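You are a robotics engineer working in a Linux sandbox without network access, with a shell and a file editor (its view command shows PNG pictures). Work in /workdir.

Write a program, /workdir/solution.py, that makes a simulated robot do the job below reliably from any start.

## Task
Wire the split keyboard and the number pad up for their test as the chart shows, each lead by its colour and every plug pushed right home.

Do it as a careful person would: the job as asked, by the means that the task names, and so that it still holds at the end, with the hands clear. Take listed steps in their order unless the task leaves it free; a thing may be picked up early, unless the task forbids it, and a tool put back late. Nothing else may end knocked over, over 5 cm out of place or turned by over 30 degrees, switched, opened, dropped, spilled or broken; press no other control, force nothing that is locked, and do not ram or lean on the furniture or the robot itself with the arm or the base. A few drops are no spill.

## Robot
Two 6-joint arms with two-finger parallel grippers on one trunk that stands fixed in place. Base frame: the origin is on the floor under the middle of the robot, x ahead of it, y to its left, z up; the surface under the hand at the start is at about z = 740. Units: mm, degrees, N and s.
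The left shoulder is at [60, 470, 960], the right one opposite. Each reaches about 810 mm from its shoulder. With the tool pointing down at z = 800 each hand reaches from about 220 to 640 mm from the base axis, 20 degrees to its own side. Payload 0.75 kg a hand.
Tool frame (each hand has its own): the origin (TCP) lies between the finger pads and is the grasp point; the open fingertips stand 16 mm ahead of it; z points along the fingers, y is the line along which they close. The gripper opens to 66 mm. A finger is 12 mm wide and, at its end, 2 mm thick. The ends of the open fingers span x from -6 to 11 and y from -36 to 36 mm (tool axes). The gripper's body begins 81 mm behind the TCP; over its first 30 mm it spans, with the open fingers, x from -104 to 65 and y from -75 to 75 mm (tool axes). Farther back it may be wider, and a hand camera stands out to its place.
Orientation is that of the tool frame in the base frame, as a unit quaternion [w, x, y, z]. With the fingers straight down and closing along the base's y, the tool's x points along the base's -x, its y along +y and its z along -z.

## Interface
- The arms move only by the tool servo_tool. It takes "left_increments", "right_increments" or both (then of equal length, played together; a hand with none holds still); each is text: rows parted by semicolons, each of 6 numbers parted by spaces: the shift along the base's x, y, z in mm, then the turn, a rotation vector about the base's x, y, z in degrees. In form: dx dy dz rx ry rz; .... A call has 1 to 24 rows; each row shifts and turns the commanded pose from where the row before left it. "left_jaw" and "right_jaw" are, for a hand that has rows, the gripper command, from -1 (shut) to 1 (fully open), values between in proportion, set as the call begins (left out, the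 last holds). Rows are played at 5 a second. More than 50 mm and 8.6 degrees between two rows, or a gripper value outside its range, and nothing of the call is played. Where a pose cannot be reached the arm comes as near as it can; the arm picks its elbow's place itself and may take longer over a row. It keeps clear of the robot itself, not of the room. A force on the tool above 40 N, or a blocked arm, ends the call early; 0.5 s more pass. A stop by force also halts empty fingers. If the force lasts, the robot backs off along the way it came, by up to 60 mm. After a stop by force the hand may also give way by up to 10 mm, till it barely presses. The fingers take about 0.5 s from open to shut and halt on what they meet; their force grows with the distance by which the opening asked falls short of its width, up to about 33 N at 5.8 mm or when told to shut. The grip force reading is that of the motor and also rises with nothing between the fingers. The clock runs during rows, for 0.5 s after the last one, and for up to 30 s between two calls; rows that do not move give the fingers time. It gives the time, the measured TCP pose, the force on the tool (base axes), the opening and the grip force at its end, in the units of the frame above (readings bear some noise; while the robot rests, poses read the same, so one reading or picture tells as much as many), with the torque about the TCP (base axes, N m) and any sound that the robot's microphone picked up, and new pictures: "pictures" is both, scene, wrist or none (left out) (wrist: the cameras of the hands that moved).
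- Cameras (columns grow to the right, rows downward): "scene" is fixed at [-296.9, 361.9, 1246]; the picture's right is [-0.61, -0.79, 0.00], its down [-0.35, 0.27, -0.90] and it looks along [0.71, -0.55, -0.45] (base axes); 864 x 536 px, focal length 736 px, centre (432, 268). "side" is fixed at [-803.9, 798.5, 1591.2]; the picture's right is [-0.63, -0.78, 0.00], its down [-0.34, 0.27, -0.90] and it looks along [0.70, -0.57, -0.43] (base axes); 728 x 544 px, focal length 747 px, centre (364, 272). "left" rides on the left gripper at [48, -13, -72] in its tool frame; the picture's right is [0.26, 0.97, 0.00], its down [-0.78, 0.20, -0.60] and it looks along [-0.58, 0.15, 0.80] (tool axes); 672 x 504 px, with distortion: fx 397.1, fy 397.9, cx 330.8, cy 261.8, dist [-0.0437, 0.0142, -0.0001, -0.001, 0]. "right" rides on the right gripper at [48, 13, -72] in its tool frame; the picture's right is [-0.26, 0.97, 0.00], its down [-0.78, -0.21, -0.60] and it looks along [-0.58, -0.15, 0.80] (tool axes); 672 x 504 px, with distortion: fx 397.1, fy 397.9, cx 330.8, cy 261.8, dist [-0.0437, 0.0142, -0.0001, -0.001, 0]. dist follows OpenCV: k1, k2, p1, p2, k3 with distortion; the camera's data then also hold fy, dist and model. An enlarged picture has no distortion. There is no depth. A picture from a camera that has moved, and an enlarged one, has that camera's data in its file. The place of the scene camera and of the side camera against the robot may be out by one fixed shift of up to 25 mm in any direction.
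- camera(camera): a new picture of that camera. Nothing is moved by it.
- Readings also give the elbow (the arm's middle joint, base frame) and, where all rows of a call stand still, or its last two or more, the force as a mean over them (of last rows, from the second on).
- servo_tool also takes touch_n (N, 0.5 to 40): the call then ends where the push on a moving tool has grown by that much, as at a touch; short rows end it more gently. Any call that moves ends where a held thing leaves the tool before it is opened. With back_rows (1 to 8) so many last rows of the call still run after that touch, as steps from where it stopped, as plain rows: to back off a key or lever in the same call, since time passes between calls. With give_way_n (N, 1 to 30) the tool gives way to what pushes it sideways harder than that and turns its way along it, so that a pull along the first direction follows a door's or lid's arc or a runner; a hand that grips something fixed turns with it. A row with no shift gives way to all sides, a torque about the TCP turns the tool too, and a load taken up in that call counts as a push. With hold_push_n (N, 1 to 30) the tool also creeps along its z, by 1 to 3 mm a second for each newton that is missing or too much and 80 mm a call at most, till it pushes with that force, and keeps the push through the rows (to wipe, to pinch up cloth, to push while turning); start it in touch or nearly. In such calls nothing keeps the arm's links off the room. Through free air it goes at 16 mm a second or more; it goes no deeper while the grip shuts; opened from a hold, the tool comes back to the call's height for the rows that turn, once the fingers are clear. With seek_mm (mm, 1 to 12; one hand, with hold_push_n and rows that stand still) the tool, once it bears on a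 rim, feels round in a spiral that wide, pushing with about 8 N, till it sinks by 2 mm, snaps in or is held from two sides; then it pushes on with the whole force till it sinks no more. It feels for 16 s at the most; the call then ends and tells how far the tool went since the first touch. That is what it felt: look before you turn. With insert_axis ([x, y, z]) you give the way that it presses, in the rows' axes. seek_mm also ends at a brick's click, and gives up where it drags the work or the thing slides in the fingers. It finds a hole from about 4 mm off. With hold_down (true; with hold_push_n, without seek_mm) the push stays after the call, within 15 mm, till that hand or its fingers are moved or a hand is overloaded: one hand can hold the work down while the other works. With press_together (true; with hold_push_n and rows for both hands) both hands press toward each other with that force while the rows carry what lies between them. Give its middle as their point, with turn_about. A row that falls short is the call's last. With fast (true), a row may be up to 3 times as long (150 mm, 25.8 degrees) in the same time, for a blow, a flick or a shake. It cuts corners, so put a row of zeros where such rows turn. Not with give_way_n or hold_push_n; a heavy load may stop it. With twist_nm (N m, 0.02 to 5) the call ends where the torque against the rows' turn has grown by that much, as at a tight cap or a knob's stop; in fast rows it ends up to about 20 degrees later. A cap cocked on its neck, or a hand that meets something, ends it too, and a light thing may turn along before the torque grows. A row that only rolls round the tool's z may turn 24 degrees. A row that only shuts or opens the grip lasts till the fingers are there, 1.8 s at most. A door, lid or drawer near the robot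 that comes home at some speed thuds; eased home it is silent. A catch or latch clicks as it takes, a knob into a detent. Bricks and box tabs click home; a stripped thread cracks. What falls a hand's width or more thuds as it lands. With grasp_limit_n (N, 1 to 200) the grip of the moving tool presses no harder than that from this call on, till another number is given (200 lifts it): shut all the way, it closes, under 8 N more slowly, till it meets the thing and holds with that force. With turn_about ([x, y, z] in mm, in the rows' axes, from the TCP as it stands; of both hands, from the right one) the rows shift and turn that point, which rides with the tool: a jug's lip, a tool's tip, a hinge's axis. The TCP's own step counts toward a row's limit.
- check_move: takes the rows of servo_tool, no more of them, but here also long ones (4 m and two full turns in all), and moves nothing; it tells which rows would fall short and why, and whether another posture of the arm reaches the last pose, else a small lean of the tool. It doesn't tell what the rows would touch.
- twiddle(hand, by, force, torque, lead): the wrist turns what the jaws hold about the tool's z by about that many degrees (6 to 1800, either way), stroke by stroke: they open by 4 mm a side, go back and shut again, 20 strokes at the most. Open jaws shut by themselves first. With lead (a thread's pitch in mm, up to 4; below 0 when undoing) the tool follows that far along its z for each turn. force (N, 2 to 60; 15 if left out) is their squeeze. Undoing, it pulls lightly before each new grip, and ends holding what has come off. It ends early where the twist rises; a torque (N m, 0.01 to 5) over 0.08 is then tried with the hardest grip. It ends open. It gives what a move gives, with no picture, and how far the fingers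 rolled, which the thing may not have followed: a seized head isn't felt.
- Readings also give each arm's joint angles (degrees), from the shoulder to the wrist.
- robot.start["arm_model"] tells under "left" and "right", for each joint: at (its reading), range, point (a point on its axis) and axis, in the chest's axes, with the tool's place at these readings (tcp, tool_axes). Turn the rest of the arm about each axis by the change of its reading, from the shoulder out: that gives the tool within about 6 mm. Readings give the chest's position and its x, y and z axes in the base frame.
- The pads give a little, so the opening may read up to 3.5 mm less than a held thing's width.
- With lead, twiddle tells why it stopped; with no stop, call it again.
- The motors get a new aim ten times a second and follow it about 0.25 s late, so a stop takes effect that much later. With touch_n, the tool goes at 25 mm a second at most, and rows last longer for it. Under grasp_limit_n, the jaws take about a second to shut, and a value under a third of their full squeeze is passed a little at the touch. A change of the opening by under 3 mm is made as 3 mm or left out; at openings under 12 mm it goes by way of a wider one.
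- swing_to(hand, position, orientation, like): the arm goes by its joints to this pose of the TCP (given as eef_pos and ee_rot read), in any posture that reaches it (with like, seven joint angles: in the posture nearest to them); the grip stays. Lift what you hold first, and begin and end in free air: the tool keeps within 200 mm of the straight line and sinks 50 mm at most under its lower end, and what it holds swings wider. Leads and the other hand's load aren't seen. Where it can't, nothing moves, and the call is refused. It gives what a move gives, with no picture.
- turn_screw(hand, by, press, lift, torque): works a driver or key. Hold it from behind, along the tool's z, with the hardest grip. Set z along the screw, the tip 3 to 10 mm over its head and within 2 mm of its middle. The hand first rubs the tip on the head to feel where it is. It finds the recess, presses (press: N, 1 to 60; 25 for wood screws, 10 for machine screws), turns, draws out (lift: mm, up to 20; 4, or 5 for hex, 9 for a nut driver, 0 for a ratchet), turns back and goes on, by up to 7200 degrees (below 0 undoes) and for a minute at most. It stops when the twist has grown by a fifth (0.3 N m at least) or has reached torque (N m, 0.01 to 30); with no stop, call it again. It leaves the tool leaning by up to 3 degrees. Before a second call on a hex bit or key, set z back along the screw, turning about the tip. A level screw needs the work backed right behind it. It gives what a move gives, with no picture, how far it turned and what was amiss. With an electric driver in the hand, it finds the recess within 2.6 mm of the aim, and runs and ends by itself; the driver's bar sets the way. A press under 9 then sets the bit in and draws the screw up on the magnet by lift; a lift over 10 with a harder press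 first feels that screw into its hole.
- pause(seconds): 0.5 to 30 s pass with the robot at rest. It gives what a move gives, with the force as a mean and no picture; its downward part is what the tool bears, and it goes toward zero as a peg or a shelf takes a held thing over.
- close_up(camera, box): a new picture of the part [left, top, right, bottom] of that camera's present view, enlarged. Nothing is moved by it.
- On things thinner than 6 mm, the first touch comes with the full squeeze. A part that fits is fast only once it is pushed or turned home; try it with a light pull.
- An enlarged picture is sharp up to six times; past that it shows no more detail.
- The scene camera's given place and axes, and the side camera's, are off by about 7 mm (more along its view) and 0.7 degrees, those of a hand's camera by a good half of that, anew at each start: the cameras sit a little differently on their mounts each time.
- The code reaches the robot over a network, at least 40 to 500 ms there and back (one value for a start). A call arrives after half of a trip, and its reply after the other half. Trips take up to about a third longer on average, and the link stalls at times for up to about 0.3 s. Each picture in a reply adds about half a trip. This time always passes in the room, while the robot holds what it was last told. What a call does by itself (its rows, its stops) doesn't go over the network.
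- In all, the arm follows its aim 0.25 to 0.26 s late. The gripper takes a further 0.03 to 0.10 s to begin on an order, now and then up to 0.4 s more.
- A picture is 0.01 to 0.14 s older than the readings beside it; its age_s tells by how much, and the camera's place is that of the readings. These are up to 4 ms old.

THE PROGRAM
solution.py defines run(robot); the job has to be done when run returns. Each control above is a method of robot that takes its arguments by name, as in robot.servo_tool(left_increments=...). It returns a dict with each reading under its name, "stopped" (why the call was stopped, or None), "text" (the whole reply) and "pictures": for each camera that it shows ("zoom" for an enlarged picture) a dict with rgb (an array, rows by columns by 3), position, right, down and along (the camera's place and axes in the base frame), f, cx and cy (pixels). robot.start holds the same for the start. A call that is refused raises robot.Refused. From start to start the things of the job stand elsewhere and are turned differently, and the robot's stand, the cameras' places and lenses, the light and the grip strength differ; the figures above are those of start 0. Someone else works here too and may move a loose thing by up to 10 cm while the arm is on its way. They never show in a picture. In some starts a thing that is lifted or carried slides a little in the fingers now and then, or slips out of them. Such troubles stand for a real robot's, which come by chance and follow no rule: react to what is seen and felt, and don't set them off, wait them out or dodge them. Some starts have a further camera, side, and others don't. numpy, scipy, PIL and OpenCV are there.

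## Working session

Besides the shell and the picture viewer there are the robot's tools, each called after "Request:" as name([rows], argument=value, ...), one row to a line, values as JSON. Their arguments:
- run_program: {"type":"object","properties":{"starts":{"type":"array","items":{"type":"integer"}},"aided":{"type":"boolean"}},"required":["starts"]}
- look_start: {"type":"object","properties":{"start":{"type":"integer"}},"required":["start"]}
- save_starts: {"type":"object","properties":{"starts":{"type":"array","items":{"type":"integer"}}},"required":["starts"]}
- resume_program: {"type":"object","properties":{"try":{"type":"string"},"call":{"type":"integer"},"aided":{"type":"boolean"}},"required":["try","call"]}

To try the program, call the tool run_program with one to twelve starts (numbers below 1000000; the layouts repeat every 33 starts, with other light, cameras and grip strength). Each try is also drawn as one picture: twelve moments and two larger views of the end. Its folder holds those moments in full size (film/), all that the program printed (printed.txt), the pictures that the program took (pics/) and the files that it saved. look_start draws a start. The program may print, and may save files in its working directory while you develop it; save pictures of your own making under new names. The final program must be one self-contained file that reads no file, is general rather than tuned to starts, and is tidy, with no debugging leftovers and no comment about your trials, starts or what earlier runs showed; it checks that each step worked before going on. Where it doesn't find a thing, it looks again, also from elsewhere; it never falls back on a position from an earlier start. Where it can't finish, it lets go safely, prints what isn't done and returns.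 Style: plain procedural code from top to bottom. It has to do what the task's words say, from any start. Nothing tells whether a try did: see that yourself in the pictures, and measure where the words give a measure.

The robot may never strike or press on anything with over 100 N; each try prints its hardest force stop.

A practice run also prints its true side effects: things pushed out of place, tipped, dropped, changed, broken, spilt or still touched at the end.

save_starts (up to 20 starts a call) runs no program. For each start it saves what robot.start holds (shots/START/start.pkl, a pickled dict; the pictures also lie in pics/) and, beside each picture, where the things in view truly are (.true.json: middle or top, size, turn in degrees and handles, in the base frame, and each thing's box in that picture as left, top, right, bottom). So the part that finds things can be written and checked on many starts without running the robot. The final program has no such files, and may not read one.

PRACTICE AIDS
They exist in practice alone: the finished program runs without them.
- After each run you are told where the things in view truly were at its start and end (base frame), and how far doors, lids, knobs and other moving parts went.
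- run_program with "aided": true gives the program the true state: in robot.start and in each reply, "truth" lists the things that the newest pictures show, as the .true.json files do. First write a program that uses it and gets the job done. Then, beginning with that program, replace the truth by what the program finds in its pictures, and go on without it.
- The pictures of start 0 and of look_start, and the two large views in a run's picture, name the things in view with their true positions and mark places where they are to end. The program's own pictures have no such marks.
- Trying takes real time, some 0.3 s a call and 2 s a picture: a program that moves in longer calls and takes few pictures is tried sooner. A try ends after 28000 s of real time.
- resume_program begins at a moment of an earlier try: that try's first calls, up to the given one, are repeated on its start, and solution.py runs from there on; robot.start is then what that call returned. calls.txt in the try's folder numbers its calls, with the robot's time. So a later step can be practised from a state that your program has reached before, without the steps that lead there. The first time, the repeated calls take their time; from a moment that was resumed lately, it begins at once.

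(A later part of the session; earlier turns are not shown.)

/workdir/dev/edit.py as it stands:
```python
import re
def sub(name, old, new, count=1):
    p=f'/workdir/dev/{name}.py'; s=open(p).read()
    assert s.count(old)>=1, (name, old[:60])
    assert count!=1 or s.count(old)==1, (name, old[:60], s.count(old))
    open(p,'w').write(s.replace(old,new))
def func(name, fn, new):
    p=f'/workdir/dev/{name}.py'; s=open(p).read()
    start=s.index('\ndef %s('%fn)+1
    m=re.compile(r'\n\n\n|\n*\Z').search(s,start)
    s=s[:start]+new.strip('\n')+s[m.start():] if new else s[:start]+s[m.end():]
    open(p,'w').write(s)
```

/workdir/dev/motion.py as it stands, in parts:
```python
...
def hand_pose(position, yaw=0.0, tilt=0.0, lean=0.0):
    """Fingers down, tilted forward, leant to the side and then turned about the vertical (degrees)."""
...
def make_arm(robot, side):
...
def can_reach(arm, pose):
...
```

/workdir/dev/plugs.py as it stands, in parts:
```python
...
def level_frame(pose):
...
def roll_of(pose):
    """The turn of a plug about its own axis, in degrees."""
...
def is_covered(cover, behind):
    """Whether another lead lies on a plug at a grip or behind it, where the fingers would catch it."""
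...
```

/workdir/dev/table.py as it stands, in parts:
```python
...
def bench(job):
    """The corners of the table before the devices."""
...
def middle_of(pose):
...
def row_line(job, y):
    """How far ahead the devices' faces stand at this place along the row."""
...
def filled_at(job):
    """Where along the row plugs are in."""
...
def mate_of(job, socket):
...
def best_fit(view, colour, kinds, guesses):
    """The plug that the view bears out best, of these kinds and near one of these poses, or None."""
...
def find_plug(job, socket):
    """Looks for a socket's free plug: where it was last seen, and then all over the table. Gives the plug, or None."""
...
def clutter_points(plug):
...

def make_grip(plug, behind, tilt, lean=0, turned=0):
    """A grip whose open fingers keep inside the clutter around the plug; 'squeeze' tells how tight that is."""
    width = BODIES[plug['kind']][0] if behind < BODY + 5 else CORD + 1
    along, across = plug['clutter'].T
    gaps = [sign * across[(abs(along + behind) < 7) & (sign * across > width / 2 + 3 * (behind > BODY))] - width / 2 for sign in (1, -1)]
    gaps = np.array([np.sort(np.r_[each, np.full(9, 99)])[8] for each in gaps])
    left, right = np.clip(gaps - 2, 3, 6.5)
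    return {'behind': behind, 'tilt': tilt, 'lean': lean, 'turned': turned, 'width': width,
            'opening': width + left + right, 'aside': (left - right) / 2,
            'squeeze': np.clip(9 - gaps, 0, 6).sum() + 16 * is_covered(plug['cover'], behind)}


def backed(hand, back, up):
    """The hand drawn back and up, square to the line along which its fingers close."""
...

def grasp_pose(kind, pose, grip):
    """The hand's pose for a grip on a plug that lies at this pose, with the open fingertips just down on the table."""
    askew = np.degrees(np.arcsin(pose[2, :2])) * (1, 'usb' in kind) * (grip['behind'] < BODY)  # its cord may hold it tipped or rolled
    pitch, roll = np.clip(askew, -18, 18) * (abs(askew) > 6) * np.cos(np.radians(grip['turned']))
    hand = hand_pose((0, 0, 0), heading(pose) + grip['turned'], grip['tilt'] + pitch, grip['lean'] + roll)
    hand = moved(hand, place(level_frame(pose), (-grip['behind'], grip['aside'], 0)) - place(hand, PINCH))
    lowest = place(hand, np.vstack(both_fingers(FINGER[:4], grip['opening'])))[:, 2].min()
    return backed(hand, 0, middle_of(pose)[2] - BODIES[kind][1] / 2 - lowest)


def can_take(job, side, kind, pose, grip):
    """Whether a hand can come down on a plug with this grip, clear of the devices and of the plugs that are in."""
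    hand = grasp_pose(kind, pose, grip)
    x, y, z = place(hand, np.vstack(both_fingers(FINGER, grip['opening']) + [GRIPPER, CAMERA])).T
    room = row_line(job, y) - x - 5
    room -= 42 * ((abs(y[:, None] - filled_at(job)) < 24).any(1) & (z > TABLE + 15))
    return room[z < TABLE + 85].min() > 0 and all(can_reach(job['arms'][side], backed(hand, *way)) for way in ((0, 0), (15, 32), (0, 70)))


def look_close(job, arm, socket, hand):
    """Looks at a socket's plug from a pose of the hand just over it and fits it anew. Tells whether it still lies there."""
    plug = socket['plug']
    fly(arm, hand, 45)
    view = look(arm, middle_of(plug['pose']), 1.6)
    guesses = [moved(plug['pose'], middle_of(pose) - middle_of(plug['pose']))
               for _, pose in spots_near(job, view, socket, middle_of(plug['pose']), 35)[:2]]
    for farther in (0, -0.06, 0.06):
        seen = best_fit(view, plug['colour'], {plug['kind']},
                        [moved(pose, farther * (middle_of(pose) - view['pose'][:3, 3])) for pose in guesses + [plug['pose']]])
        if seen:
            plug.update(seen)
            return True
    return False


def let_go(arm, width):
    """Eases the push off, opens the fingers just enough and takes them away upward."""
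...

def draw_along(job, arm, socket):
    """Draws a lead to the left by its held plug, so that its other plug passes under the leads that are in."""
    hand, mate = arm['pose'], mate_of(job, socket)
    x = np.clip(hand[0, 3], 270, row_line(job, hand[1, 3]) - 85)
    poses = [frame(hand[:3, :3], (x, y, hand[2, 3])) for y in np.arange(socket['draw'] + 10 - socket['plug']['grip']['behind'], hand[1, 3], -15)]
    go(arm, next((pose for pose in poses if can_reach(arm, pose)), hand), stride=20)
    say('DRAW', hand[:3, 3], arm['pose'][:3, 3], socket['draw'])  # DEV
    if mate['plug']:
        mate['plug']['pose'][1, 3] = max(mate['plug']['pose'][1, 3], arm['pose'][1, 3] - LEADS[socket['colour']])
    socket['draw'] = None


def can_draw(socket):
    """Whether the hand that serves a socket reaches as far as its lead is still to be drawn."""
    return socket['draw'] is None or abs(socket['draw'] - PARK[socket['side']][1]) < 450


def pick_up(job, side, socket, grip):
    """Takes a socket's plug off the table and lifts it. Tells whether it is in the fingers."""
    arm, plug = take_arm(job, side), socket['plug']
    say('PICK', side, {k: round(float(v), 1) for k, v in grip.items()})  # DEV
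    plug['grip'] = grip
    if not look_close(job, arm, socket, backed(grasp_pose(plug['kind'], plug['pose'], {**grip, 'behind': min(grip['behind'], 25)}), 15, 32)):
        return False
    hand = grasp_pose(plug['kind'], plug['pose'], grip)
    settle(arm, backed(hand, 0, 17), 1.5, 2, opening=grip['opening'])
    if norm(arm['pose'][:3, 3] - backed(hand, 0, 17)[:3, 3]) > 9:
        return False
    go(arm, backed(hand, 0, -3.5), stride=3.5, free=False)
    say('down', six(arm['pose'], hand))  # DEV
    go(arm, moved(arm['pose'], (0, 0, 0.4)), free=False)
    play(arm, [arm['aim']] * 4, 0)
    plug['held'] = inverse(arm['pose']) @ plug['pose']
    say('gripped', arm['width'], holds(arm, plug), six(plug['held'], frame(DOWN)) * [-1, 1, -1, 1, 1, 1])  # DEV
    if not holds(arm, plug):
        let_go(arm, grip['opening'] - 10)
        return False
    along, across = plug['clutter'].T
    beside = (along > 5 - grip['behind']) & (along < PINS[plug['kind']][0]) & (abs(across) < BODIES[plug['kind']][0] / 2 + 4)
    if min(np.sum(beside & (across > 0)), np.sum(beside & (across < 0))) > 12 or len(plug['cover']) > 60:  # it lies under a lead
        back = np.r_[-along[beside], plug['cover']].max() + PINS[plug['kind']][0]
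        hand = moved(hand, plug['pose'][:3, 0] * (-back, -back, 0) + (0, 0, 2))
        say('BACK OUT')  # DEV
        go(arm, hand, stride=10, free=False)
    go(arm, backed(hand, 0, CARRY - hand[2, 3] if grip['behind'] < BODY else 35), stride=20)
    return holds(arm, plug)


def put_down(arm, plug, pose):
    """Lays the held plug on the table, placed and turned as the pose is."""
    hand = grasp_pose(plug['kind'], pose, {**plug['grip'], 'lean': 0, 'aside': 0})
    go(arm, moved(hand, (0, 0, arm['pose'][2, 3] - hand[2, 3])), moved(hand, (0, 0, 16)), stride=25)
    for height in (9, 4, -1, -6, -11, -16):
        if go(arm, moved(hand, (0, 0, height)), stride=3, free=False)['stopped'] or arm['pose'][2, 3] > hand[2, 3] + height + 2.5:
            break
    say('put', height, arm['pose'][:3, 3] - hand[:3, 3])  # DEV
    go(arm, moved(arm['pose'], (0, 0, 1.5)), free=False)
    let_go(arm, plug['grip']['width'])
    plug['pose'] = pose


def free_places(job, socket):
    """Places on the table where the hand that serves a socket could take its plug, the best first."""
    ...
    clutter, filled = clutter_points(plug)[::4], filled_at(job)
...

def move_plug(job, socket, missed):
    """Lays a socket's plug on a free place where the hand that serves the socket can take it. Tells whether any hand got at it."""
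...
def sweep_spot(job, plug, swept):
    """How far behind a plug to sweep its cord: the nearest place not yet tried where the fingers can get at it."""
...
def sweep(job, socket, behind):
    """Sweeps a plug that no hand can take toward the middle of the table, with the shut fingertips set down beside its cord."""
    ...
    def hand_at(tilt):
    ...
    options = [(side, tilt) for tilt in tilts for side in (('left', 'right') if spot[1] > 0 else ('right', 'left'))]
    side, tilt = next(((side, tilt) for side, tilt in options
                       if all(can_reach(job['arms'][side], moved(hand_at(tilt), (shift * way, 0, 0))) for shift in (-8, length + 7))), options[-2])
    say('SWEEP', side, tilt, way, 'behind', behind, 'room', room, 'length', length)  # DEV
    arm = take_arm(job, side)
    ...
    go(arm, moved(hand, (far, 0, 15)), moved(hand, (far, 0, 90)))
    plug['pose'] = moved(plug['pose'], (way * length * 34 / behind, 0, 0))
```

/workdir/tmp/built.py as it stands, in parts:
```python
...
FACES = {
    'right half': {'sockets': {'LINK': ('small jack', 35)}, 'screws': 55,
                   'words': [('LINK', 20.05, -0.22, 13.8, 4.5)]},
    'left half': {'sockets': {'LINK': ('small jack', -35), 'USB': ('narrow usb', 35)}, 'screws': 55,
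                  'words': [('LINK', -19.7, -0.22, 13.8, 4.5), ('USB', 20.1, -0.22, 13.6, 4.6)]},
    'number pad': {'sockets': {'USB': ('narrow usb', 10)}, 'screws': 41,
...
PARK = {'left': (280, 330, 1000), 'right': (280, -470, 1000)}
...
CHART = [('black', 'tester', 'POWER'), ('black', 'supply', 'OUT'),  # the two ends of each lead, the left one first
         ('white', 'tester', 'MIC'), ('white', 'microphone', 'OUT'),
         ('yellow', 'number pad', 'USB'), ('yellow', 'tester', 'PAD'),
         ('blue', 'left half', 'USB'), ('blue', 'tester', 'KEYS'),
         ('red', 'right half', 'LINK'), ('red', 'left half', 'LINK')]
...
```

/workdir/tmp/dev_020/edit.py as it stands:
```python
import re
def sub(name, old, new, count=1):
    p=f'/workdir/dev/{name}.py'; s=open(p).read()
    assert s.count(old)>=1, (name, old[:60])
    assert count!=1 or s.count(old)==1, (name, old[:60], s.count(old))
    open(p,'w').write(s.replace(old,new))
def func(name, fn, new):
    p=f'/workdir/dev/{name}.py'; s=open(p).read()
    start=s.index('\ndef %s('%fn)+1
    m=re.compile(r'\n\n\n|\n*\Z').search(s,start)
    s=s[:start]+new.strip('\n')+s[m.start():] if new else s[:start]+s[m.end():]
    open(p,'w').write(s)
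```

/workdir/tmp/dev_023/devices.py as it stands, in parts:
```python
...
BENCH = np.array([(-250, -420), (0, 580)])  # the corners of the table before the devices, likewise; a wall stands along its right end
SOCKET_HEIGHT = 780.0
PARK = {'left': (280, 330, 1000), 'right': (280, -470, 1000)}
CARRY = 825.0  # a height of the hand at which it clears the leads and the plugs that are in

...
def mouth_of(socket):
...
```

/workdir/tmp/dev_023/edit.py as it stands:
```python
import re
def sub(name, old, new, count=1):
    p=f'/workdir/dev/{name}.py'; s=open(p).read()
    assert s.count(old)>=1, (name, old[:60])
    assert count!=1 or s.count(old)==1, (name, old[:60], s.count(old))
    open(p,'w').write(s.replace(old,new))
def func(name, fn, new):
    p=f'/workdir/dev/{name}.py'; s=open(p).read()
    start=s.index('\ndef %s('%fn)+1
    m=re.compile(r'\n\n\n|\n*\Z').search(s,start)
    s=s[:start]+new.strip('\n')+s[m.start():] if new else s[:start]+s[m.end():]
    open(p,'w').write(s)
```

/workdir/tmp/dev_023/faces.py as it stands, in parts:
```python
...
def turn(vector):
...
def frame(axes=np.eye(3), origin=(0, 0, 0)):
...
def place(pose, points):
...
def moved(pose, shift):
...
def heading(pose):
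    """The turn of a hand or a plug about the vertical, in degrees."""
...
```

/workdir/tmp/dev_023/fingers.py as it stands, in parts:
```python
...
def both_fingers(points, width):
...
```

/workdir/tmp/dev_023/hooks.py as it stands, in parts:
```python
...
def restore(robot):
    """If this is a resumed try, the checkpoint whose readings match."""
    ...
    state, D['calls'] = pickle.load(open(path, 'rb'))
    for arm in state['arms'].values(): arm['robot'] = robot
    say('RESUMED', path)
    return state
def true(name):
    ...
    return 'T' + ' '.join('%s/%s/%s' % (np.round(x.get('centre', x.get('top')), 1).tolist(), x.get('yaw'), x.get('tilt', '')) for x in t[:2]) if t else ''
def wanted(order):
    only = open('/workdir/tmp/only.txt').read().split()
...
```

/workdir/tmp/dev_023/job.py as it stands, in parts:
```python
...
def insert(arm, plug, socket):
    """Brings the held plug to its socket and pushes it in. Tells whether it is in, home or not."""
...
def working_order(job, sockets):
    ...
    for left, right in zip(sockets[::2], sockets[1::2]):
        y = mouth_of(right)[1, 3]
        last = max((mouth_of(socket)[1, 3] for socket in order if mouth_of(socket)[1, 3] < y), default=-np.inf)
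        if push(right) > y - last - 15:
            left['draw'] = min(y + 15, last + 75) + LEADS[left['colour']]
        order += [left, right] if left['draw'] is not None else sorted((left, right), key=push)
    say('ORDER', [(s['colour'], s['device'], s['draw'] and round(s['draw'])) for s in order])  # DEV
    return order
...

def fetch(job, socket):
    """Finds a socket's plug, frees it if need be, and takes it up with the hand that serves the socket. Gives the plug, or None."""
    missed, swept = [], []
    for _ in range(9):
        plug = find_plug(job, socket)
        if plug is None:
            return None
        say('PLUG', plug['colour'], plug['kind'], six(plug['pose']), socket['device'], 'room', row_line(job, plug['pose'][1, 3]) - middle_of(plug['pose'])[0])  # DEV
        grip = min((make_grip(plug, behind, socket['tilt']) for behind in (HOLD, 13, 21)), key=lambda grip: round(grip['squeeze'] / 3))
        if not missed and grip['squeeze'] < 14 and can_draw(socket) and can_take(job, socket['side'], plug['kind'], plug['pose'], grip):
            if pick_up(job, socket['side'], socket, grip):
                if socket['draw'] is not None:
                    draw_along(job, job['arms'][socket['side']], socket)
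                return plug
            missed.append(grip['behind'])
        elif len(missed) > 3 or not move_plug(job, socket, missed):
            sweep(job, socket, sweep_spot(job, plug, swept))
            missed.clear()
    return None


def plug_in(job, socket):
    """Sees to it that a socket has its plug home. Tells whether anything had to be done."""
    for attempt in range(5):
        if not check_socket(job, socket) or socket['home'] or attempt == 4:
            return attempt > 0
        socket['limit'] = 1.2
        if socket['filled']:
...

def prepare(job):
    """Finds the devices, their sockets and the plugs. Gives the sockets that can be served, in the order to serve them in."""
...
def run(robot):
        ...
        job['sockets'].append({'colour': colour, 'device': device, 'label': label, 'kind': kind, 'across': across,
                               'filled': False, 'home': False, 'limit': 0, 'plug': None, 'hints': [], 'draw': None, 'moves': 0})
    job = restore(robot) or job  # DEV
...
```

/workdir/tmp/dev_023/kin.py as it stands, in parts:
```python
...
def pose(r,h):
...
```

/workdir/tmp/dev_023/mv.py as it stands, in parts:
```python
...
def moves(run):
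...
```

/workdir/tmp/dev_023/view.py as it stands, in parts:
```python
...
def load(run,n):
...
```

```bash
cd /workdir/dev; cat > /tmp/e2.py <<'EOF'
from edit import *
sub('devices', """SOCKET_HEIGHT = 780.0
""", """SOCKET_HEIGHT = 780.0
CAPSULE = np.array([(30, 0, 55), (30, 0, 70), (30, 0, 85)])  # the part of the microphone that stands out above the row, from its face
""")
func('table', 'make_grip', '''
def make_grip(plug, behind, tilt, lean=0, turned=0):
    """A grip whose open fingers keep inside the clutter around the plug; 'squeeze' tells how tight that is."""
    width = BODIES[plug['kind']][0] if behind < BODY + 5 else CORD + 1
    along, across = plug['clutter'].T
    gaps = [sign * across[(abs(along + behind) < 7) & (sign * across > width / 2 + 3 * (behind > BODY))] - width / 2 for sign in (1, -1)]
    gaps = np.array([np.sort(np.r_[each, np.full(9, 99)])[8] for each in gaps])
    left, right = np.clip(gaps - 2, 3, 6.5 if abs(lean) < 20 else 4)
    return {'behind': behind, 'tilt': tilt, 'lean': lean, 'turned': turned, 'width': width,
            'opening': width + left + right, 'aside': (left - right) / 2,
            'squeeze': np.clip(9 - gaps, 0, 6).sum() + 16 * is_covered(plug['cover'], behind)}
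''')
func('table', 'grasp_pose', '''
def grasp_pose(kind, pose, grip):
    """The hand's pose for a grip on a plug that lies at this pose, with the open fingertips just down on the table."""
    askew = np.degrees(np.arcsin(pose[2, :2])) * (1, 'usb' in kind)  # its cord may hold it tipped or rolled
    pitch, roll = np.clip(askew, (-18, -24), (18, 24)) * (abs(askew) > 6) * (grip['behind'] < BODY) * np.cos(np.radians(grip['turned']))
    hand = hand_pose((0, 0, 0), heading(pose) + grip['turned'], grip['tilt'] + pitch, grip['lean'] + roll)
    hand = moved(hand, place(level_frame(pose), (-grip['behind'], grip['aside'], 0)) - place(hand, PINCH))
    lowest = place(hand, np.vstack(both_fingers(FINGER[:4], grip['opening'])))[:, 2].min()
    return backed(hand, 0, middle_of(pose)[2] - BODIES[kind][1] / 2 - abs(askew[1]) / 12 - lowest)
''')
func('table', 'can_take', '''
def can_take(job, side, kind, pose, grip):
    """Whether a hand can come down on a plug with this grip, clear of the table, the devices and the plugs that are in."""
    hand = grasp_pose(kind, pose, grip)
    x, y, z = place(hand, np.vstack(both_fingers(FINGER, grip['opening']) + [GRIPPER, CAMERA])).T
    room = row_line(job, y) - x - 5
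    room -= 42 * ((abs(y[:, None] - filled_at(job)) < 24).any(1) & (z > TABLE + 15))
    capsule = place(inverse(hand), job['places']['microphone'] + CAPSULE)
    return (room[z < TABLE + 85].min() > 0 and place(hand, GRIPPER)[:, 2].min() > TABLE + 15
            and not (abs(capsule - (-20, 0, -160)) < (95, 85, 95)).all(1).any()
            and all(can_reach(job['arms'][side], backed(hand, *way)) for way in ((0, 0), (15, 32), (0, 70))))
''')
sub('table', """        seen = best_fit(view, plug['colour'], {plug['kind']},
""", """        seen = best_fit(view, plug['colour'], {socket['kind']},
""")
func('table', 'draw_along', '''
def draw_along(job, arm, socket):
    """Draws a lead to the left by its held plug, so that its other plug passes under the leads that are in."""
    hand = arm['pose']
    x = np.clip(hand[0, 3], 270, row_line(job, hand[1, 3]) - 85)
    poses = [frame(hand[:3, :3], (x, y, hand[2, 3])) for y in np.arange(socket['draw'] - 7, hand[1, 3], -15)]
    go(arm, next((pose for pose in poses if can_reach(arm, pose)), hand), stride=20)
    say('DRAW', hand[:3, 3], arm['pose'][:3, 3], socket['draw'])  # DEV
    note_drawn(job, socket, arm['pose'][1, 3])
''')
func('table', 'can_draw', '')
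sub('table', """def draw_along(job, arm, socket):""", '''def note_drawn(job, socket, y):
    """Notes that a socket's plug was drawn this far to the left, and where that has taken the lead's other plug."""
    socket['draw'], other = None, mate_of(job, socket)['plug']
    if other:
        other['pose'][1, 3] = max(other['pose'][1, 3], y - LEADS[socket['colour']])


def draw_along(job, arm, socket):''')
sub('table', """    plug['grip'] = grip
    if not look_close(job, arm, socket, backed(grasp_pose(plug['kind'], plug['pose'], {**grip, 'behind': min(grip['behind'], 25)}), 15, 32)):
        return False
    hand = grasp_pose(plug['kind'], plug['pose'], grip)
""", """    plug['grip'], kind, roll = grip, plug['kind'], roll_of(plug['pose'])
    hand = grasp_pose(kind, plug['pose'], grip)
    if not look_close(job, arm, socket, backed(hand, 15 - max(0, grip['behind'] - 25) * np.cos(np.radians(grip['turned'])), 32)):
        return False
    if plug['kind'] != kind or (abs(roll_of(plug['pose']) - roll) > 12 and not can_take(job, side, kind, plug['pose'], grip)):
        return False
    hand = grasp_pose(kind, plug['pose'], grip)
""")
sub('table', """BODIES[plug['kind']][0] / 2 + 4)""", """BODIES[kind][0] / 2 + 4)""")
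sub('table', """    beside = (along > 5 - grip['behind']) & (along < PINS[plug['kind']][0])""", """    beside = (along > 5 - grip['behind']) & (along < PINS[kind][0])""")
sub('table', """plug['cover']].max() + PINS[plug['kind']][0]""", """plug['cover']].max() + PINS[kind][0]""")
func('table', 'put_down', '''
def put_down(arm, plug, pose, lean=0):
    """Lays the held plug on the table, placed and turned as the pose is."""
    hand = grasp_pose(plug['kind'], pose, {**plug['grip'], 'lean': lean, 'aside': 0, 'opening': plug['grip']['width']})
    go(arm, moved(hand, (0, 0, arm['pose'][2, 3] - hand[2, 3])), moved(hand, (0, 0, 16)), stride=25)
    for height in (9, 4, -1, -6, -11, -16):
        if go(arm, moved(hand, (0, 0, height)), stride=3, free=False)['stopped'] or arm['pose'][2, 3] > hand[2, 3] + height + 2.5:
            break
    say('put', height, arm['pose'][:3, 3] - hand[:3, 3])  # DEV
    go(arm, moved(arm['pose'], (0, 0, 1.5 + abs(lean) / 10)), free=False)
    let_go(arm, plug['grip']['width'])
    plug['pose'] = pose


def roll_over(job, socket):
    """Rolls a flat plug by most of a quarter turn about its axis, by its cord. Tells whether any hand got at it."""
    plug, sense = socket['plug'], socket['sense']
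    for lean, behind, tilt, turned, side in itertools.product((35, 27), (39, 47), (5, 18, -10), (0, 180), PARK):
        lean *= sense * np.cos(np.radians(turned))
        grip = make_grip(plug, behind, tilt, -lean, turned)
        if grip['squeeze'] < 14 and all(can_take(job, side, plug['kind'], plug['pose'], {**grip, 'lean': each}) for each in (-lean, 1.15 * lean)):
            say('ROLL', sense)  # DEV
            if pick_up(job, side, socket, grip):
                put_down(job['arms'][side], plug, level_frame(plug['pose']), 1.15 * lean)
                socket['sense'] = -sense  # if its cord stands it up again, the other way is the right one
            return True
    return False
''')
func('table', 'free_places', '''
def laid(x, y, z, yaw):
    return frame(turn([0, 0, np.radians(yaw)]), (x, y, z)) @ frame(origin=-MIDDLE)


def free_places(job, socket):
    """Places on the table where the hand that serves a socket could take its plug, the best first."""
    plug, mate, (low, high) = socket['plug'], mate_of(job, socket), bench(job)
    clutter, filled = clutter_points(plug)[::4], filled_at(job)
    grip = make_grip({**plug, 'clutter': np.zeros((0, 2)), 'cover': np.zeros(0)}, HOLD, socket['tilt'])
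    old, goal, ranked = middle_of(plug['pose']), mouth_of(socket)[:3, 3] - (120, 0, 0), []
    for x, y, most in itertools.product(np.arange(280, high[0] - 50, 15), np.arange(low[1] + 120, high[1] - 50, 20), (90, 45, 20)):
        new = laid(x, y, old[2], np.clip(heading(plug['pose']), -most, most))
        way, around = middle_of(new) - old, place(inverse(new), clutter)
        crowd = np.sum((abs(around[:, 0] + 12) < 32) & (abs(around[:, 1]) < 24))
        crossings = np.sum((filled - y) * (filled - goal[1]) < 0) * (x > high[0] - 170)
        taut = mate['filled'] and norm(place(new, (-60, 0, 0)) - mouth_of(mate)[:3, 3] + (60, 0, 0)) > LEADS[plug['colour']] - 100
        buckled = way @ plug['pose'][:3, 0] < -80 and new[:3, 0] @ plug['pose'][:3, 0] > 0.6
        cost = norm(way) + 0.6 * norm(middle_of(new) - goal) + 20 * np.sqrt(crowd) + (90 - most) / 2 + 150 * (crossings + taut + buckled)
        if norm(way) > 25:
            ranked.append((cost + (15 + 15 * socket['moves']) * job['chance'].random(), new))
    socket['moves'] += 1
    ranked.sort(key=lambda entry: entry[0])
    for swings, count in (((-25, 25, 0), 90), ((0,), 600)):  # its cord may swing a plug round when it is let go
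        for _, new in ranked[:count]:
            away = np.sign(new[1, 3] - job['arms'][socket['side']]['pivots'][0, 1])
            if all(can_take(job, socket['side'], plug['kind'], moved(new, shift) @ frame(turn([0, 0, np.radians(swing)])), grip)
                   for swing in swings for shift in ((-15, 0, 0), (15, 30 * away, 0))):
                yield new


def far_places(job, socket):
    """Places for a socket's plug so far to the left that its lead is drawn through, the best first."""
    old, high = middle_of(socket['plug']['pose']), bench(job)[1]
    others = [middle_of(other['plug']['pose']) for other in job['sockets'] if other['plug'] and other is not socket and not other['filled']]
    spots = [np.array((x, min(socket['draw'], high[1] - 50), old[2])) for x in np.arange(280, high[0] - 70, 15)]
    spots.sort(key=lambda spot: abs(spot[0] - old[0]) - 3 * min([80] + [norm(spot - other) for other in others]))
    return [laid(*spot, yaw) for yaw in (90, 60) for spot in spots]
''')
func('table', 'move_plug', '''
def move_plug(job, socket, places, missed):
    """Lays a socket's plug on the first of these places that a hand can take it to. Tells whether any hand got at it."""
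    plug, ways = socket['plug'], []
    for behind, tilt, lean, turned in itertools.product((HOLD, 9, 24, 39, 47), (20, 5, 30, -10), (0, 8, -8, 15, -15), (0, 180)):
        grip = make_grip(plug, behind, tilt, lean, turned)
        cost = grip['squeeze'] + abs(lean) / 3 + abs(tilt - 20) / 20 + turned / 60 + abs(behind - HOLD) / 10
        cost += sum(8 * (abs(behind - other) < 10) for other in missed) + len(missed) * job['chance'].random()
        ways += [(cost + (side != socket['side']), side, grip) for side in PARK]
    ways = [way[1:] for way in sorted(ways, key=lambda way: way[0])]
    ways = list(itertools.islice(((side, grip) for side, grip in ways if can_take(job, side, plug['kind'], plug['pose'], grip)), 16))
    for new in itertools.islice(places, 60 if ways else 0):
        for side, grip in ways:
            if can_take(job, side, plug['kind'], new, {**grip, 'lean': 0}):
                say('MOVE to', six(new))  # DEV
                if pick_up(job, side, socket, grip):
                    put_down(job['arms'][side], plug, new)
                    missed.clear()
                else:
                    missed.append(grip['behind'])
                return True
    return False
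''')
sub('table', """    side, tilt = next(((side, tilt) for side, tilt in options
                       if all(can_reach(job['arms'][side], moved(hand_at(tilt), (shift * way, 0, 0))) for shift in (-8, length + 7))), options[-2])
""", """    options = [(side, tilt) for reach in (length + 7, 0) for side, tilt in options
               if all(can_reach(job['arms'][side], moved(hand_at(tilt), (shift * way, 0, 0))) for shift in (-8, reach))]
    if not options:
        return
    side, tilt = options[0]
""")
sub('table', """    plug['pose'] = moved(plug['pose'], (way * length * 34 / behind, 0, 0))""", '''    plug['pose'] = moved(plug['pose'], (way * length * 34 / behind, 0, 0))


def shift_plug(job, socket, places, missed, swept):
    """Moves a socket's plug to one of these places, or else sweeps it to where it can be taken. Tells whether it was moved."""
    if len(missed) < 4 and move_plug(job, socket, places, missed):
        return not missed
    sweep(job, socket, sweep_spot(job, socket['plug'], swept))
    missed.clear()
    return False


def draw_lead(job, socket):
    """Draws a lead through by laying this socket's plug down far to the left; carried straight back, it would twist the lead."""
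    missed, swept = [], []
    for _ in range(6):
        if not find_plug(job, socket):
            break
        if shift_plug(job, socket, far_places(job, socket), missed, swept):
            note_drawn(job, socket, socket['plug']['pose'][1, 3])
            break
    socket['draw'] = None''')
# ---- job
sub('job', """        y = mouth_of(right)[1, 3]
""", """        if left['kind'] == right['kind'] and left['plug'] and right['plug'] and left['plug']['pose'][1, 3] < right['plug']['pose'][1, 3]:
            left['plug'], right['plug'] = right['plug'], left['plug']
        y = mouth_of(right)[1, 3]
""")
sub('job', """        order += [left, right] if left['draw'] is not None else sorted((left, right), key=push)
""", """        order += sorted((left, right), key=push) if left['draw'] is None else [right, left] if 'usb' in left['kind'] else [left, right]
""")
func('job', 'fetch', '''
def fetch(job, socket):
    """Finds a socket's plug, frees it if need be, and takes it up with the hand that serves the socket. Gives the plug, or None."""
    missed, swept = [], []
    if mate_of(job, socket)['draw'] is not None:
        draw_lead(job, mate_of(job, socket))
    for _ in range(10):
        plug = find_plug(job, socket)
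        if plug is None:
            return None
        say('PLUG', plug['colour'], plug['kind'], middle_of(plug['pose']), heading(plug['pose']), 'roll', roll_of(plug['pose']), socket['device'], 'room', row_line(job, plug['pose'][1, 3]) - middle_of(plug['pose'])[0], true(plug['colour'] + ' ' + socket['kind'] + ' plug'))  # DEV
        if forced_roll(socket): socket['sense'] = 1; roll_over(job, socket); socket['sense'] = 1; continue  # DEV
        grip = min((make_grip(plug, behind, socket['tilt']) for behind in (HOLD, 13, 21)), key=lambda grip: round(grip['squeeze'] / 3))
        if plug['kind'] == socket['kind'] and not missed and grip['squeeze'] < 14 and can_take(job, socket['side'], plug['kind'], plug['pose'], grip):
            if pick_up(job, socket['side'], socket, grip):
                if socket['draw'] is not None:
                    draw_along(job, job['arms'][socket['side']], socket)
                return plug
            missed.append(grip['behind'])
            if plug['kind'] == socket['kind']:
                continue
        if plug['kind'] != socket['kind'] and roll_over(job, socket):
            missed.clear()
        else:
            shift_plug(job, socket, free_places(job, socket), missed, swept)
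    return None
''')
sub('job', """'draw': None, 'moves': 0})""", """'draw': None, 'moves': 0, 'sense': 1})""")
sub('hooks', """def wanted(order):""", """def forced_roll(socket):
    path = '/workdir/tmp/roll.txt'
    if not os.path.exists(path) or socket['kind'] != 'wide usb': return False
    D['rolls'] = D.get('rolls', 0) + 1
    return D['rolls'] <= int(open(path).read() or 0)
def wanted(order):""")
sub('hooks', """    for arm in state['arms'].values(): arm['robot'] = robot
""", """    for arm in state['arms'].values(): arm['robot'] = robot
    for s in state['sockets']: s.setdefault('sense', 1)
""")
EOF
PYTHONPATH=. python /tmp/e2.py; python -c "import job"; cat picks.py | head -40; ls /workdir/runs/023_start{4,6,12,11}/cp_*
```

```text
import sys,re
for run in sys.argv[1:]:
    L=open(f'/workdir/runs/{run.replace("_","_start")}/out.txt').read().split('\n'); n=0
    for l in L:
        m=re.match(r'    #(\d+)',l)
        if m: n=int(m.group(1)); last=l
        if l.startswith('PLUG'): plug=' '.join(l.split()[1:4]).rstrip(' [')[:12]
        if l.startswith('PICK'): pick=l.split()[1][0]+str([round(float(x)) for x in re.findall(r': (-?[\d.]+)',l)][:4]+[round(float(l.split()[-1][:-1]))]); n0=n; down=''
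        if l.startswith('   fit'): fit=l
        if l.startswith('down ['): down=[round(float(x),1) for x in l[6:-1].split()][:3]; F=re.search(r'F \[.*?\]',last).group(); z=re.search(r'at \[(.*?)\]',last).group(1).split()[2]
        if l.startswith('gripped') and ('False' in l or len(sys.argv)==2):
            v=re.search(r'\[(.*?)\] ([\d.]+)',fit); p=[round(float(x),1) for x in v.group(1).split()]
            print(run,n0,plug,pick,'plug',p,v.group(2),'down',down,'z',z,re.sub(r' +',' ',F),l.split()[1:3])
/workdir/runs/023_start11/cp_0117_black_supply.pkl
/workdir/runs/023_start11/cp_0164_black_tester.pkl
/workdir/runs/023_start11/cp_0205_white_tester.pkl
/workdir/runs/023_start11/cp_0273_white_microphone.pkl
/workdir/runs/023_start11/cp_0338_yellow_tester.pkl
/workdir/runs/023_start11/cp_0379_yellow_number_pad.pkl
/workdir/runs/023_start11/cp_0442_blue_tester.pkl
/workdir/runs/023_start11/cp_0484_blue_left_half.pkl
/workdir/runs/023_start11/cp_0556_red_right_half.pkl
/workdir/runs/023_start11/cp_0608_red_left_half.pkl
/workdir/runs/023_start11/cp_0648_black_supply.pkl
/workdir/runs/023_start11/cp_0652_black_tester.pkl
/workdir/runs/023_start11/cp_0655_white_tester.pkl
/workdir/runs/023_start11/cp_0658_white_microphone.pkl
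/workdir/runs/023_start11/cp_0661_yellow_tester.pkl
/workdir/runs/023_start11/cp_0664_yellow_number_pad.pkl
/workdir/runs/023_start11/cp_0667_blue_tester.pkl
/workdir/runs/023_start11/cp_0670_blue_left_half.pkl
/workdir/runs/023_start11/cp_0674_red_right_half.pkl
/workdir/runs/023_start11/cp_0677_red_left_half.pkl
/workdir/runs/023_start12/cp_0131_black_supply.pkl
/workdir/runs/023_start12/cp_0232_black_tester.pkl
/workdir/runs/023_start12/cp_0272_white_tester.pkl
/workdir/runs/023_start12/cp_0333_white_microphone.pkl
/workdir/runs/023_start12/cp_0397_yellow_tester.pkl
/workdir/runs/023_start12/cp_0438_yellow_number_pad.pkl
/workdir/runs/023_start12/cp_0506_blue_left_half.pkl
/workdir/runs/023_start12/cp_0548_blue_tester.pkl
/workdir/runs/023_start12/cp_0593_red_right_half.pkl
/workdir/runs/023_start12/cp_0652_red_left_half.pkl
/workdir/runs/023_start12/cp_0693_black_supply.pkl
/workdir/runs/023_start12/cp_0733_black_tester.pkl
/workdir/runs/023_start12/cp_0736_white_tester.pkl
/workdir/runs/023_start12/cp_0739_white_microphone.pkl
/workdir/runs/023_start12/cp_0742_yellow_tester.pkl
/workdir/runs/023_start12/cp_0745_yellow_number_pad.pkl
/workdir/runs/023_start12/cp_0748_blue_left_half.pkl
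/workdir/runs/023_start12/cp_0752_blue_tester.pkl
/workdir/runs/023_start12/cp_0793_red_right_half.pkl
/workdir/runs/023_start12/cp_0796_red_left_half.pkl
/workdir/runs/023_start12/cp_0799_black_supply.pkl
/workdir/runs/023_start12/cp_0803_black_tester.pkl
/workdir/runs/023_start12/cp_0806_white_tester.pkl
/workdir/runs/023_start12/cp_0809_white_microphone.pkl
/workdir/runs/023_start12/cp_0812_yellow_tester.pkl
/workdir/runs/023_start12/cp_0815_yellow_number_pad.pkl
/workdir/runs/023_start12/cp_0818_blue_left_half.pkl
/workdir/runs/023_start12/cp_0822_blue_tester.pkl
/workdir/runs/023_start12/cp_0863_red_right_half.pkl
/workdir/runs/023_start12/cp_0866_red_left_half.pkl
/workdir/runs/023_start12/cp_0869_black_supply.pkl
/workdir/runs/023_start12/cp_0892_black_tester.pkl
/workdir/runs/023_start12/cp_0895_white_tester.pkl
/workdir/runs/023_start12/cp_0898_white_microphone.pkl
/workdir/runs/023_start12/cp_0901_yellow_tester.pkl
/workdir/runs/023_start12/cp_0904_yellow_number_pad.pkl
/workdir/runs/023_start12/cp_0907_blue_left_half.pkl
/workdir/runs/023_start12/cp_0911_blue_tester.pkl
/workdir/runs/023_start12/cp_0952_red_right_half.pkl
/workdir/runs/023_start12/cp_0955_red_left_half.pkl
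/workdir/runs/023_start4/cp_0202_black_tester.pkl
/workdir/runs/023_start4/cp_0326_black_supply.pkl
/workdir/runs/023_start4/cp_0449_white_tester.pkl
/workdir/runs/023_start4/cp_0521_white_microphone.pkl
/workdir/runs/023_start4/cp_0583_yellow_tester.pkl
/workdir/runs/023_start4/cp_0624_yellow_number_pad.pkl
/workdir/runs/023_start4/cp_0670_blue_left_half.pkl
/workdir/runs/023_start4/cp_0804_blue_tester.pkl
/workdir/runs/023_start4/cp_0851_red_right_half.pkl
/workdir/runs/023_start4/cp_0916_red_left_half.pkl
/workdir/runs/023_start4/cp_0976_black_tester.pkl
/workdir/runs/023_start4/cp_0980_black_supply.pkl
/workdir/runs/023_start4/cp_0983_white_tester.pkl
/workdir/runs/023_start4/cp_0986_white_microphone.pkl
/workdir/runs/023_start4/cp_0989_yellow_tester.pkl
/workdir/runs/023_start4/cp_0992_yellow_number_pad.pkl
/workdir/runs/023_start4/cp_0995_blue_left_half.pkl
/workdir/runs/023_start4/cp_1018_blue_tester.pkl
/workdir/runs/023_start4/cp_1065_red_right_half.pkl
/workdir/runs/023_start4/cp_1068_red_left_half.pkl
/workdir/runs/023_start4/cp_1071_black_tester.pkl
/workdir/runs/023_start4/cp_1075_black_supply.pkl
/workdir/runs/023_start4/cp_1078_white_tester.pkl
/workdir/runs/023_start4/cp_1081_white_microphone.pkl
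/workdir/runs/023_start4/cp_1084_yellow_tester.pkl
/workdir/runs/023_start4/cp_1087_yellow_number_pad.pkl
/workdir/runs/023_start4/cp_1090_blue_left_half.pkl
/workdir/runs/023_start4/cp_1093_blue_tester.pkl
/workdir/runs/023_start4/cp_1140_red_right_half.pkl
/workdir/runs/023_start4/cp_1143_red_left_half.pkl
/workdir/runs/023_start4/cp_1146_black_tester.pkl
/workdir/runs/023_start4/cp_1150_black_supply.pkl
/workdir/runs/023_start4/cp_1153_white_tester.pkl
/workdir/runs/023_start4/cp_1156_white_microphone.pkl
/workdir/runs/023_start4/cp_1159_yellow_tester.pkl
/workdir/runs/023_start4/cp_1162_yellow_number_pad.pkl
/workdir/runs/023_start4/cp_1165_blue_left_half.pkl
/workdir/runs/023_start4/cp_1168_blue_tester.pkl
/workdir/runs/023_start4/cp_1215_red_right_half.pkl
/workdir/runs/023_start4/cp_1218_red_left_half.pkl
/workdir/runs/023_start6/cp_0121_black_supply.pkl
/workdir/runs/023_start6/cp_0161_black_tester.pkl
/workdir/runs/023_start6/cp_0213_white_microphone.pkl
/workdir/runs/023_start6/cp_0302_white_tester.pkl
/workdir/runs/023_start6/cp_0393_yellow_tester.pkl
/workdir/runs/023_start6/cp_0451_yellow_number_pad.pkl
/workdir/runs/023_start6/cp_0518_blue_left_half.pkl
/workdir/runs/023_start6/cp_0610_blue_tester.pkl
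/workdir/runs/023_start6/cp_0658_red_right_half.pkl
/workdir/runs/023_start6/cp_0726_red_left_half.pkl
/workdir/runs/023_start6/cp_0766_black_supply.pkl
/workdir/runs/023_start6/cp_0770_black_tester.pkl
/workdir/runs/023_start6/cp_0773_white_microphone.pkl
/workdir/runs/023_start6/cp_0776_white_tester.pkl
/workdir/runs/023_start6/cp_0779_yellow_tester.pkl
/workdir/runs/023_start6/cp_0782_yellow_number_pad.pkl
/workdir/runs/023_start6/cp_0785_blue_left_half.pkl
/workdir/runs/023_start6/cp_0789_blue_tester.pkl
/workdir/runs/023_start6/cp_0833_red_right_half.pkl
/workdir/runs/023_start6/cp_0836_red_left_half.pkl
/workdir/runs/023_start6/cp_0839_black_supply.pkl
/workdir/runs/023_start6/cp_0863_black_tester.pkl
/workdir/runs/023_start6/cp_0866_white_microphone.pkl
/workdir/runs/023_start6/cp_0869_white_tester.pkl
/workdir/runs/023_start6/cp_0872_yellow_tester.pkl
/workdir/runs/023_start6/cp_0875_yellow_number_pad.pkl
/workdir/runs/023_start6/cp_0878_blue_left_half.pkl
/workdir/runs/023_start6/cp_0882_blue_tester.pkl
/workdir/runs/023_start6/cp_0926_red_right_half.pkl
/workdir/runs/023_start6/cp_0929_red_left_half.pkl
/workdir/runs/023_start6/cp_0932_black_supply.pkl
/workdir/runs/023_start6/cp_0936_black_tester.pkl
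/workdir/runs/023_start6/cp_0939_white_microphone.pkl
/workdir/runs/023_start6/cp_0942_white_tester.pkl
/workdir/runs/023_start6/cp_0945_yellow_tester.pkl
/workdir/runs/023_start6/cp_0948_yellow_number_pad.pkl
/workdir/runs/023_start6/cp_0951_blue_left_half.pkl
/workdir/runs/023_start6/cp_0955_blue_tester.pkl
/workdir/runs/023_start6/cp_0999_red_right_half.pkl
/workdir/runs/023_start6/cp_1002_red_left_half.pkl
```

```bash
cd /workdir/dev; cat > r3.py <<'EOF'
import sys,pickle,glob; sys.path.insert(0,'/workdir/dev')
from job import *
for d in sorted(glob.glob('/workdir/runs/02[0-3]_*')):
    cps=sorted(glob.glob(d+'/cp_*'))
    if not cps: continue
    job,_=pickle.load(open(cps[0],'rb')); out=[]
    with open(d+'/moves.pkl','rb') as f:
        try:
            while True:
                m=pickle.load(f); c=place(inverse(m['pose']), job['places']['microphone']+CAPSULE)
                depth=((95,85,95)-abs(c-(-20,0,-160))).min(1).max()
                if depth>-3: out.append('%d:%.0f%s'%(m['n'],depth,'S' if m['stopped'] else ''))
        except EOFError: pass
    print(d[-14:],' '.join(out))
EOF
python r3.py; python - <<'EOF'
import sys; sys.path.insert(0,'/workdir/dev')
from edit import *
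sub('hooks', """    path = '/workdir/tmp/roll.txt'
""", """    path = '/workdir/tmp/roll%s.txt' % os.getcwd().split('_start')[-1]
""")
EOF
echo 2 > /workdir/tmp/roll11.txt; echo tester > /workdir/tmp/only.txt; cd /workdir; ls runs/023_start12/cp_0548* runs/023_start6/cp_0610* runs/023_start4/cp_0804* runs/023_start11/cp_0338* | sed 's#^#/workdir/#' > tmp/resume.txt; cat tmp/resume.txt; sed -n '548,551p' runs/023_start12/calls.txt | cut -c1-150
```

```text
uns/020_start0 
ns/020_start30 
uns/020_start4 355:-2 357:-2 358:-2 359:0 360:0 701:4 702:3 704:-2 714:6 715:6
uns/020_start9 
uns/021_start0 
uns/021_start1 
ns/021_start19 129:1 130:2
uns/021_start5 
uns/022_start1 
ns/022_start15 
ns/022_start16 
ns/022_start19 234:1 235:1 238:3 239:5 240:5 241:5 242:5 243:5
uns/022_start3 
ns/022_start31 
ns/023_start11 
ns/023_start12 342:-3 343:-2 344:14 345:14
ns/023_start21 
ns/023_start26 
ns/023_start30 
ns/023_start32 
uns/023_start4 211:-0S 212:-0 213:-0S 214:-0 216:-0 224:2S 225:2 226:2S 227:2 229:2 237:3S 238:3 239:3S 240:2 242:0 250:3S 251:3 252:3S 253:1 255:-1 266:1 267:13 268:2 528:2 530:5 531:8 532:7
uns/023_start6 
/workdir/runs/023_start11/cp_0338_yellow_tester.pkl
/workdir/runs/023_start12/cp_0548_blue_tester.pkl
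/workdir/runs/023_start4/cp_0804_blue_tester.pkl
/workdir/runs/023_start6/cp_0610_blue_tester.pkl
548 695.4 s camera
549 698.5 s servo_tool
550 701.2 s servo_tool
551 701.3 s close_up
```

Request:
resume_program(try="023_start11", call=338, aided=true)

```text
start 11: the program crashed; ended at 419 s after 0 calls; force stops 0; side effects: none; picture: runs/024_start11/film.png
truly, at the start (base frame, mm): red test lead middle [477.0, 30.0, 743.0]; red small jack plug middle [508.0, 181.0, 745.0], turned -12.0 degrees; red small jack plug middle [447.0, -121.0, 745.0], turned 169.0 degrees; blue test lead middle [402.0, -5.0, 742.0]; blue narrow usb plug middle [467.0, 226.0, 744.0], turned -15.0 degrees; blue wide usb plug middle [341.0, -237.0, 745.0], turned 173.0 degrees; yellow test lead middle [345.0, 31.0, 743.0]; yellow narrow usb plug middle [315.0, 193.0, 744.0], turned 11.0 degrees; yellow wide usb plug middle [376.0, -133.0, 745.0], turned -168.0 degrees; white test lead middle [454.0, -400.0, 743.0]; white large jack plug middle [463.0, -233.0, 747.0], turned -3.0 degrees; white large jack plug middle [448.0, -566.0, 747.0], turned 177.0 degrees; black test lead middle [365.0, -438.0, 743.0]; black power plug middle [388.0, -262.0, 746.0], turned -7.0 degrees; black power plug middle [345.0, -613.0, 746.0], turned 173.0 degrees; left keyboard half middle [572.0, 25.0, 786.0], turned 90.0 degrees
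truly, at the end (base frame, mm): red test lead middle [477.0, 30.0, 743.0]; red small jack plug middle [508.0, 181.0, 745.0], turned -12.0 degrees; red small jack plug middle [447.0, -121.0, 745.0], turned 169.0 degrees; blue test lead middle [402.0, -5.0, 742.0]; blue narrow usb plug middle [467.0, 226.0, 744.0], turned -15.0 degrees; blue wide usb plug middle [341.0, -237.0, 745.0], turned 173.0 degrees; yellow test lead middle [345.0, 31.0, 743.0]; yellow narrow usb plug middle [315.0, 193.0, 744.0], turned 11.0 degrees; yellow wide usb plug middle [376.0, -133.0, 745.0], turned -168.0 degrees; white test lead middle [434.0, -366.0, 760.0]; white large jack plug middle [516.0, -304.0, 780.0], turned -90.0 degrees; white large jack plug middle [516.0, -447.0, 780.0], turned -91.0 degrees; black test lead middle [423.0, -452.0, 767.0]; black power plug middle [505.0, -352.0, 780.0], turned -89.0 degrees; black power plug middle [505.0, -547.0, 780.0], turned -91.0 degrees; number pad middle [573.0, -111.0, 786.0], turned 90.0 degrees
Traceback (most recent call last):
  File "/workdir/dev/job.py", line 294, in run
    job = {'arms': {side: make_arm(robot, side) for side in PARK}, 'chance': np.random.default_rng(0), 'sockets': []}
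                          ~~~~~~~~^^^^^^^^^^^^^
  File "/workdir/dev/motion.py", line 33, in make_arm
    mount = inverse(pose) @ make_view(robot.start['pictures'][side])['pose']
                                      ~~~~~~~~~~~~~~~~~~~~~~~^^^^^^
KeyError: 'left'
```

Request:
resume_program(try="023_start12", call=548, aided=true)

```text
start 12: the program crashed; ended at 696 s after 0 calls; force stops 0; side effects: none; picture: runs/025_start12/film.png
truly, at the start (base frame, mm): red test lead middle [411.0, 101.0, 744.0]; red small jack plug middle [392.0, 254.0, 745.0], turned 4.0 degrees; red small jack plug middle [429.0, -52.0, 745.0], turned -176.0 degrees; blue test lead middle [295.0, -89.0, 742.0]; blue narrow usb plug middle [302.0, 151.0, 744.0], turned -2.0 degrees; blue wide usb plug middle [288.0, -331.0, 745.0], turned 178.0 degrees; yellow test lead middle [397.0, 104.0, 743.0]; yellow narrow usb plug middle [455.0, 259.0, 744.0], turned -21.0 degrees; yellow wide usb plug middle [338.0, -52.0, 745.0], turned 159.0 degrees; white test lead middle [420.0, -388.0, 743.0]; white large jack plug middle [397.0, -223.0, 747.0], turned 8.0 degrees; white large jack plug middle [446.0, -553.0, 747.0], turned -172.0 degrees; black test lead middle [392.0, -304.0, 743.0]; black power plug middle [365.0, -130.0, 746.0], turned 9.0 degrees; black power plug middle [420.0, -479.0, 746.0], turned -171.0 degrees; left keyboard half middle [500.0, 77.0, 785.0], turned 86.0 degrees
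truly, at the end (base frame, mm): red test lead middle [415.0, 101.0, 743.0]; red small jack plug middle [391.0, 253.0, 746.0], turned 13.0 degrees; red small jack plug middle [427.0, -53.0, 746.0], turned -176.0 degrees; blue test lead middle [324.0, 12.0, 749.0]; blue narrow usb plug middle [437.0, 43.0, 778.0], turned -91.0 degrees; blue wide usb plug middle [304.0, -188.0, 748.0], turned 118.0 degrees; yellow test lead middle [368.0, -112.0, 762.0]; yellow narrow usb plug middle [455.0, -65.0, 780.0], turned -90.0 degrees; yellow wide usb plug middle [455.0, -158.0, 780.0], turned -90.0 degrees; white test lead middle [390.0, -316.0, 762.0]; white large jack plug middle [466.0, -254.0, 780.0], turned -90.0 degrees; white large jack plug middle [466.0, -397.0, 780.0], turned -90.0 degrees; black test lead middle [352.0, -354.0, 753.0]; black power plug middle [456.0, -302.0, 780.0], turned -90.0 degrees; black power plug middle [338.0, -509.0, 746.0], turned 178.0 degrees; left keyboard half middle [505.0, 77.0, 785.0], turned 90.0 degrees
Traceback (most recent call last):
  File "/workdir/dev/job.py", line 294, in run
    job = {'arms': {side: make_arm(robot, side) for side in PARK}, 'chance': np.random.default_rng(0), 'sockets': []}
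                          ~~~~~~~~^^^^^^^^^^^^^
  File "/workdir/dev/motion.py", line 33, in make_arm
    mount = inverse(pose) @ make_view(robot.start['pictures'][side])['pose']
                                      ~~~~~~~~~~~~~~~~~~~~~~~^^^^^^
KeyError: 'right'
```

```bash
cd /workdir/dev; python - <<'EOF'
from edit import *
sub('job', """    job = {'arms': {side: make_arm(robot, side) for side in PARK}, 'chance': np.random.default_rng(0), 'sockets': []}
    for colour, device, label in CHART:
        kind, across = FACES[device]['sockets'][label]
        job['sockets'].append({'colour': colour, 'device': device, 'label': label, 'kind': kind, 'across': across,
                               'filled': False, 'home': False, 'limit': 0, 'plug': None, 'hints': [], 'draw': None, 'moves': 0, 'sense': 1})
    job = restore(robot) or job  # DEV
""", """    job = restore(robot) or make_job(robot)  # DEV-ALT job = make_job(robot)
""")
sub('job', """def prepare(job):""", '''def make_job(robot):
    job = {'arms': {side: make_arm(robot, side) for side in PARK}, 'chance': np.random.default_rng(0), 'sockets': []}
    for colour, device, label in CHART:
        kind, across = FACES[device]['sockets'][label]
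        job['sockets'].append({'colour': colour, 'device': device, 'label': label, 'kind': kind, 'across': across, 'filled': False,
                               'home': False, 'limit': 0, 'plug': None, 'hints': [], 'draw': None, 'moves': 0, 'sense': 1})
    return job


def prepare(job):''')
EOF
python -c "import job"; cat build.py
```

```text
"""Concatenates the modules into one self-contained file."""
import re, sys
out = []
for name in 'faces plugs fingers motion devices table job'.split():
    for line in open(f'/workdir/dev/{name}.py').read().split('\n'):
        if '# DEV-ALT' in line:
            line = re.match(' *', line).group() + line.split('# DEV-ALT')[1].strip()
        elif line.endswith('# DEV'):
            continue
        out.append(line)
text = '\n'.join(out)
text = re.sub(r'\n+(# -{20,})', r'\n\n\n\1', text)
text = re.sub(r'\n{4,}', '\n\n\n', text).rstrip('\n') + '\n'
open(sys.argv[1] if len(sys.argv) > 1 else '/workdir/tmp/built.py', 'w').write(text)
print(len(text.split('\n')), 'lines')
```

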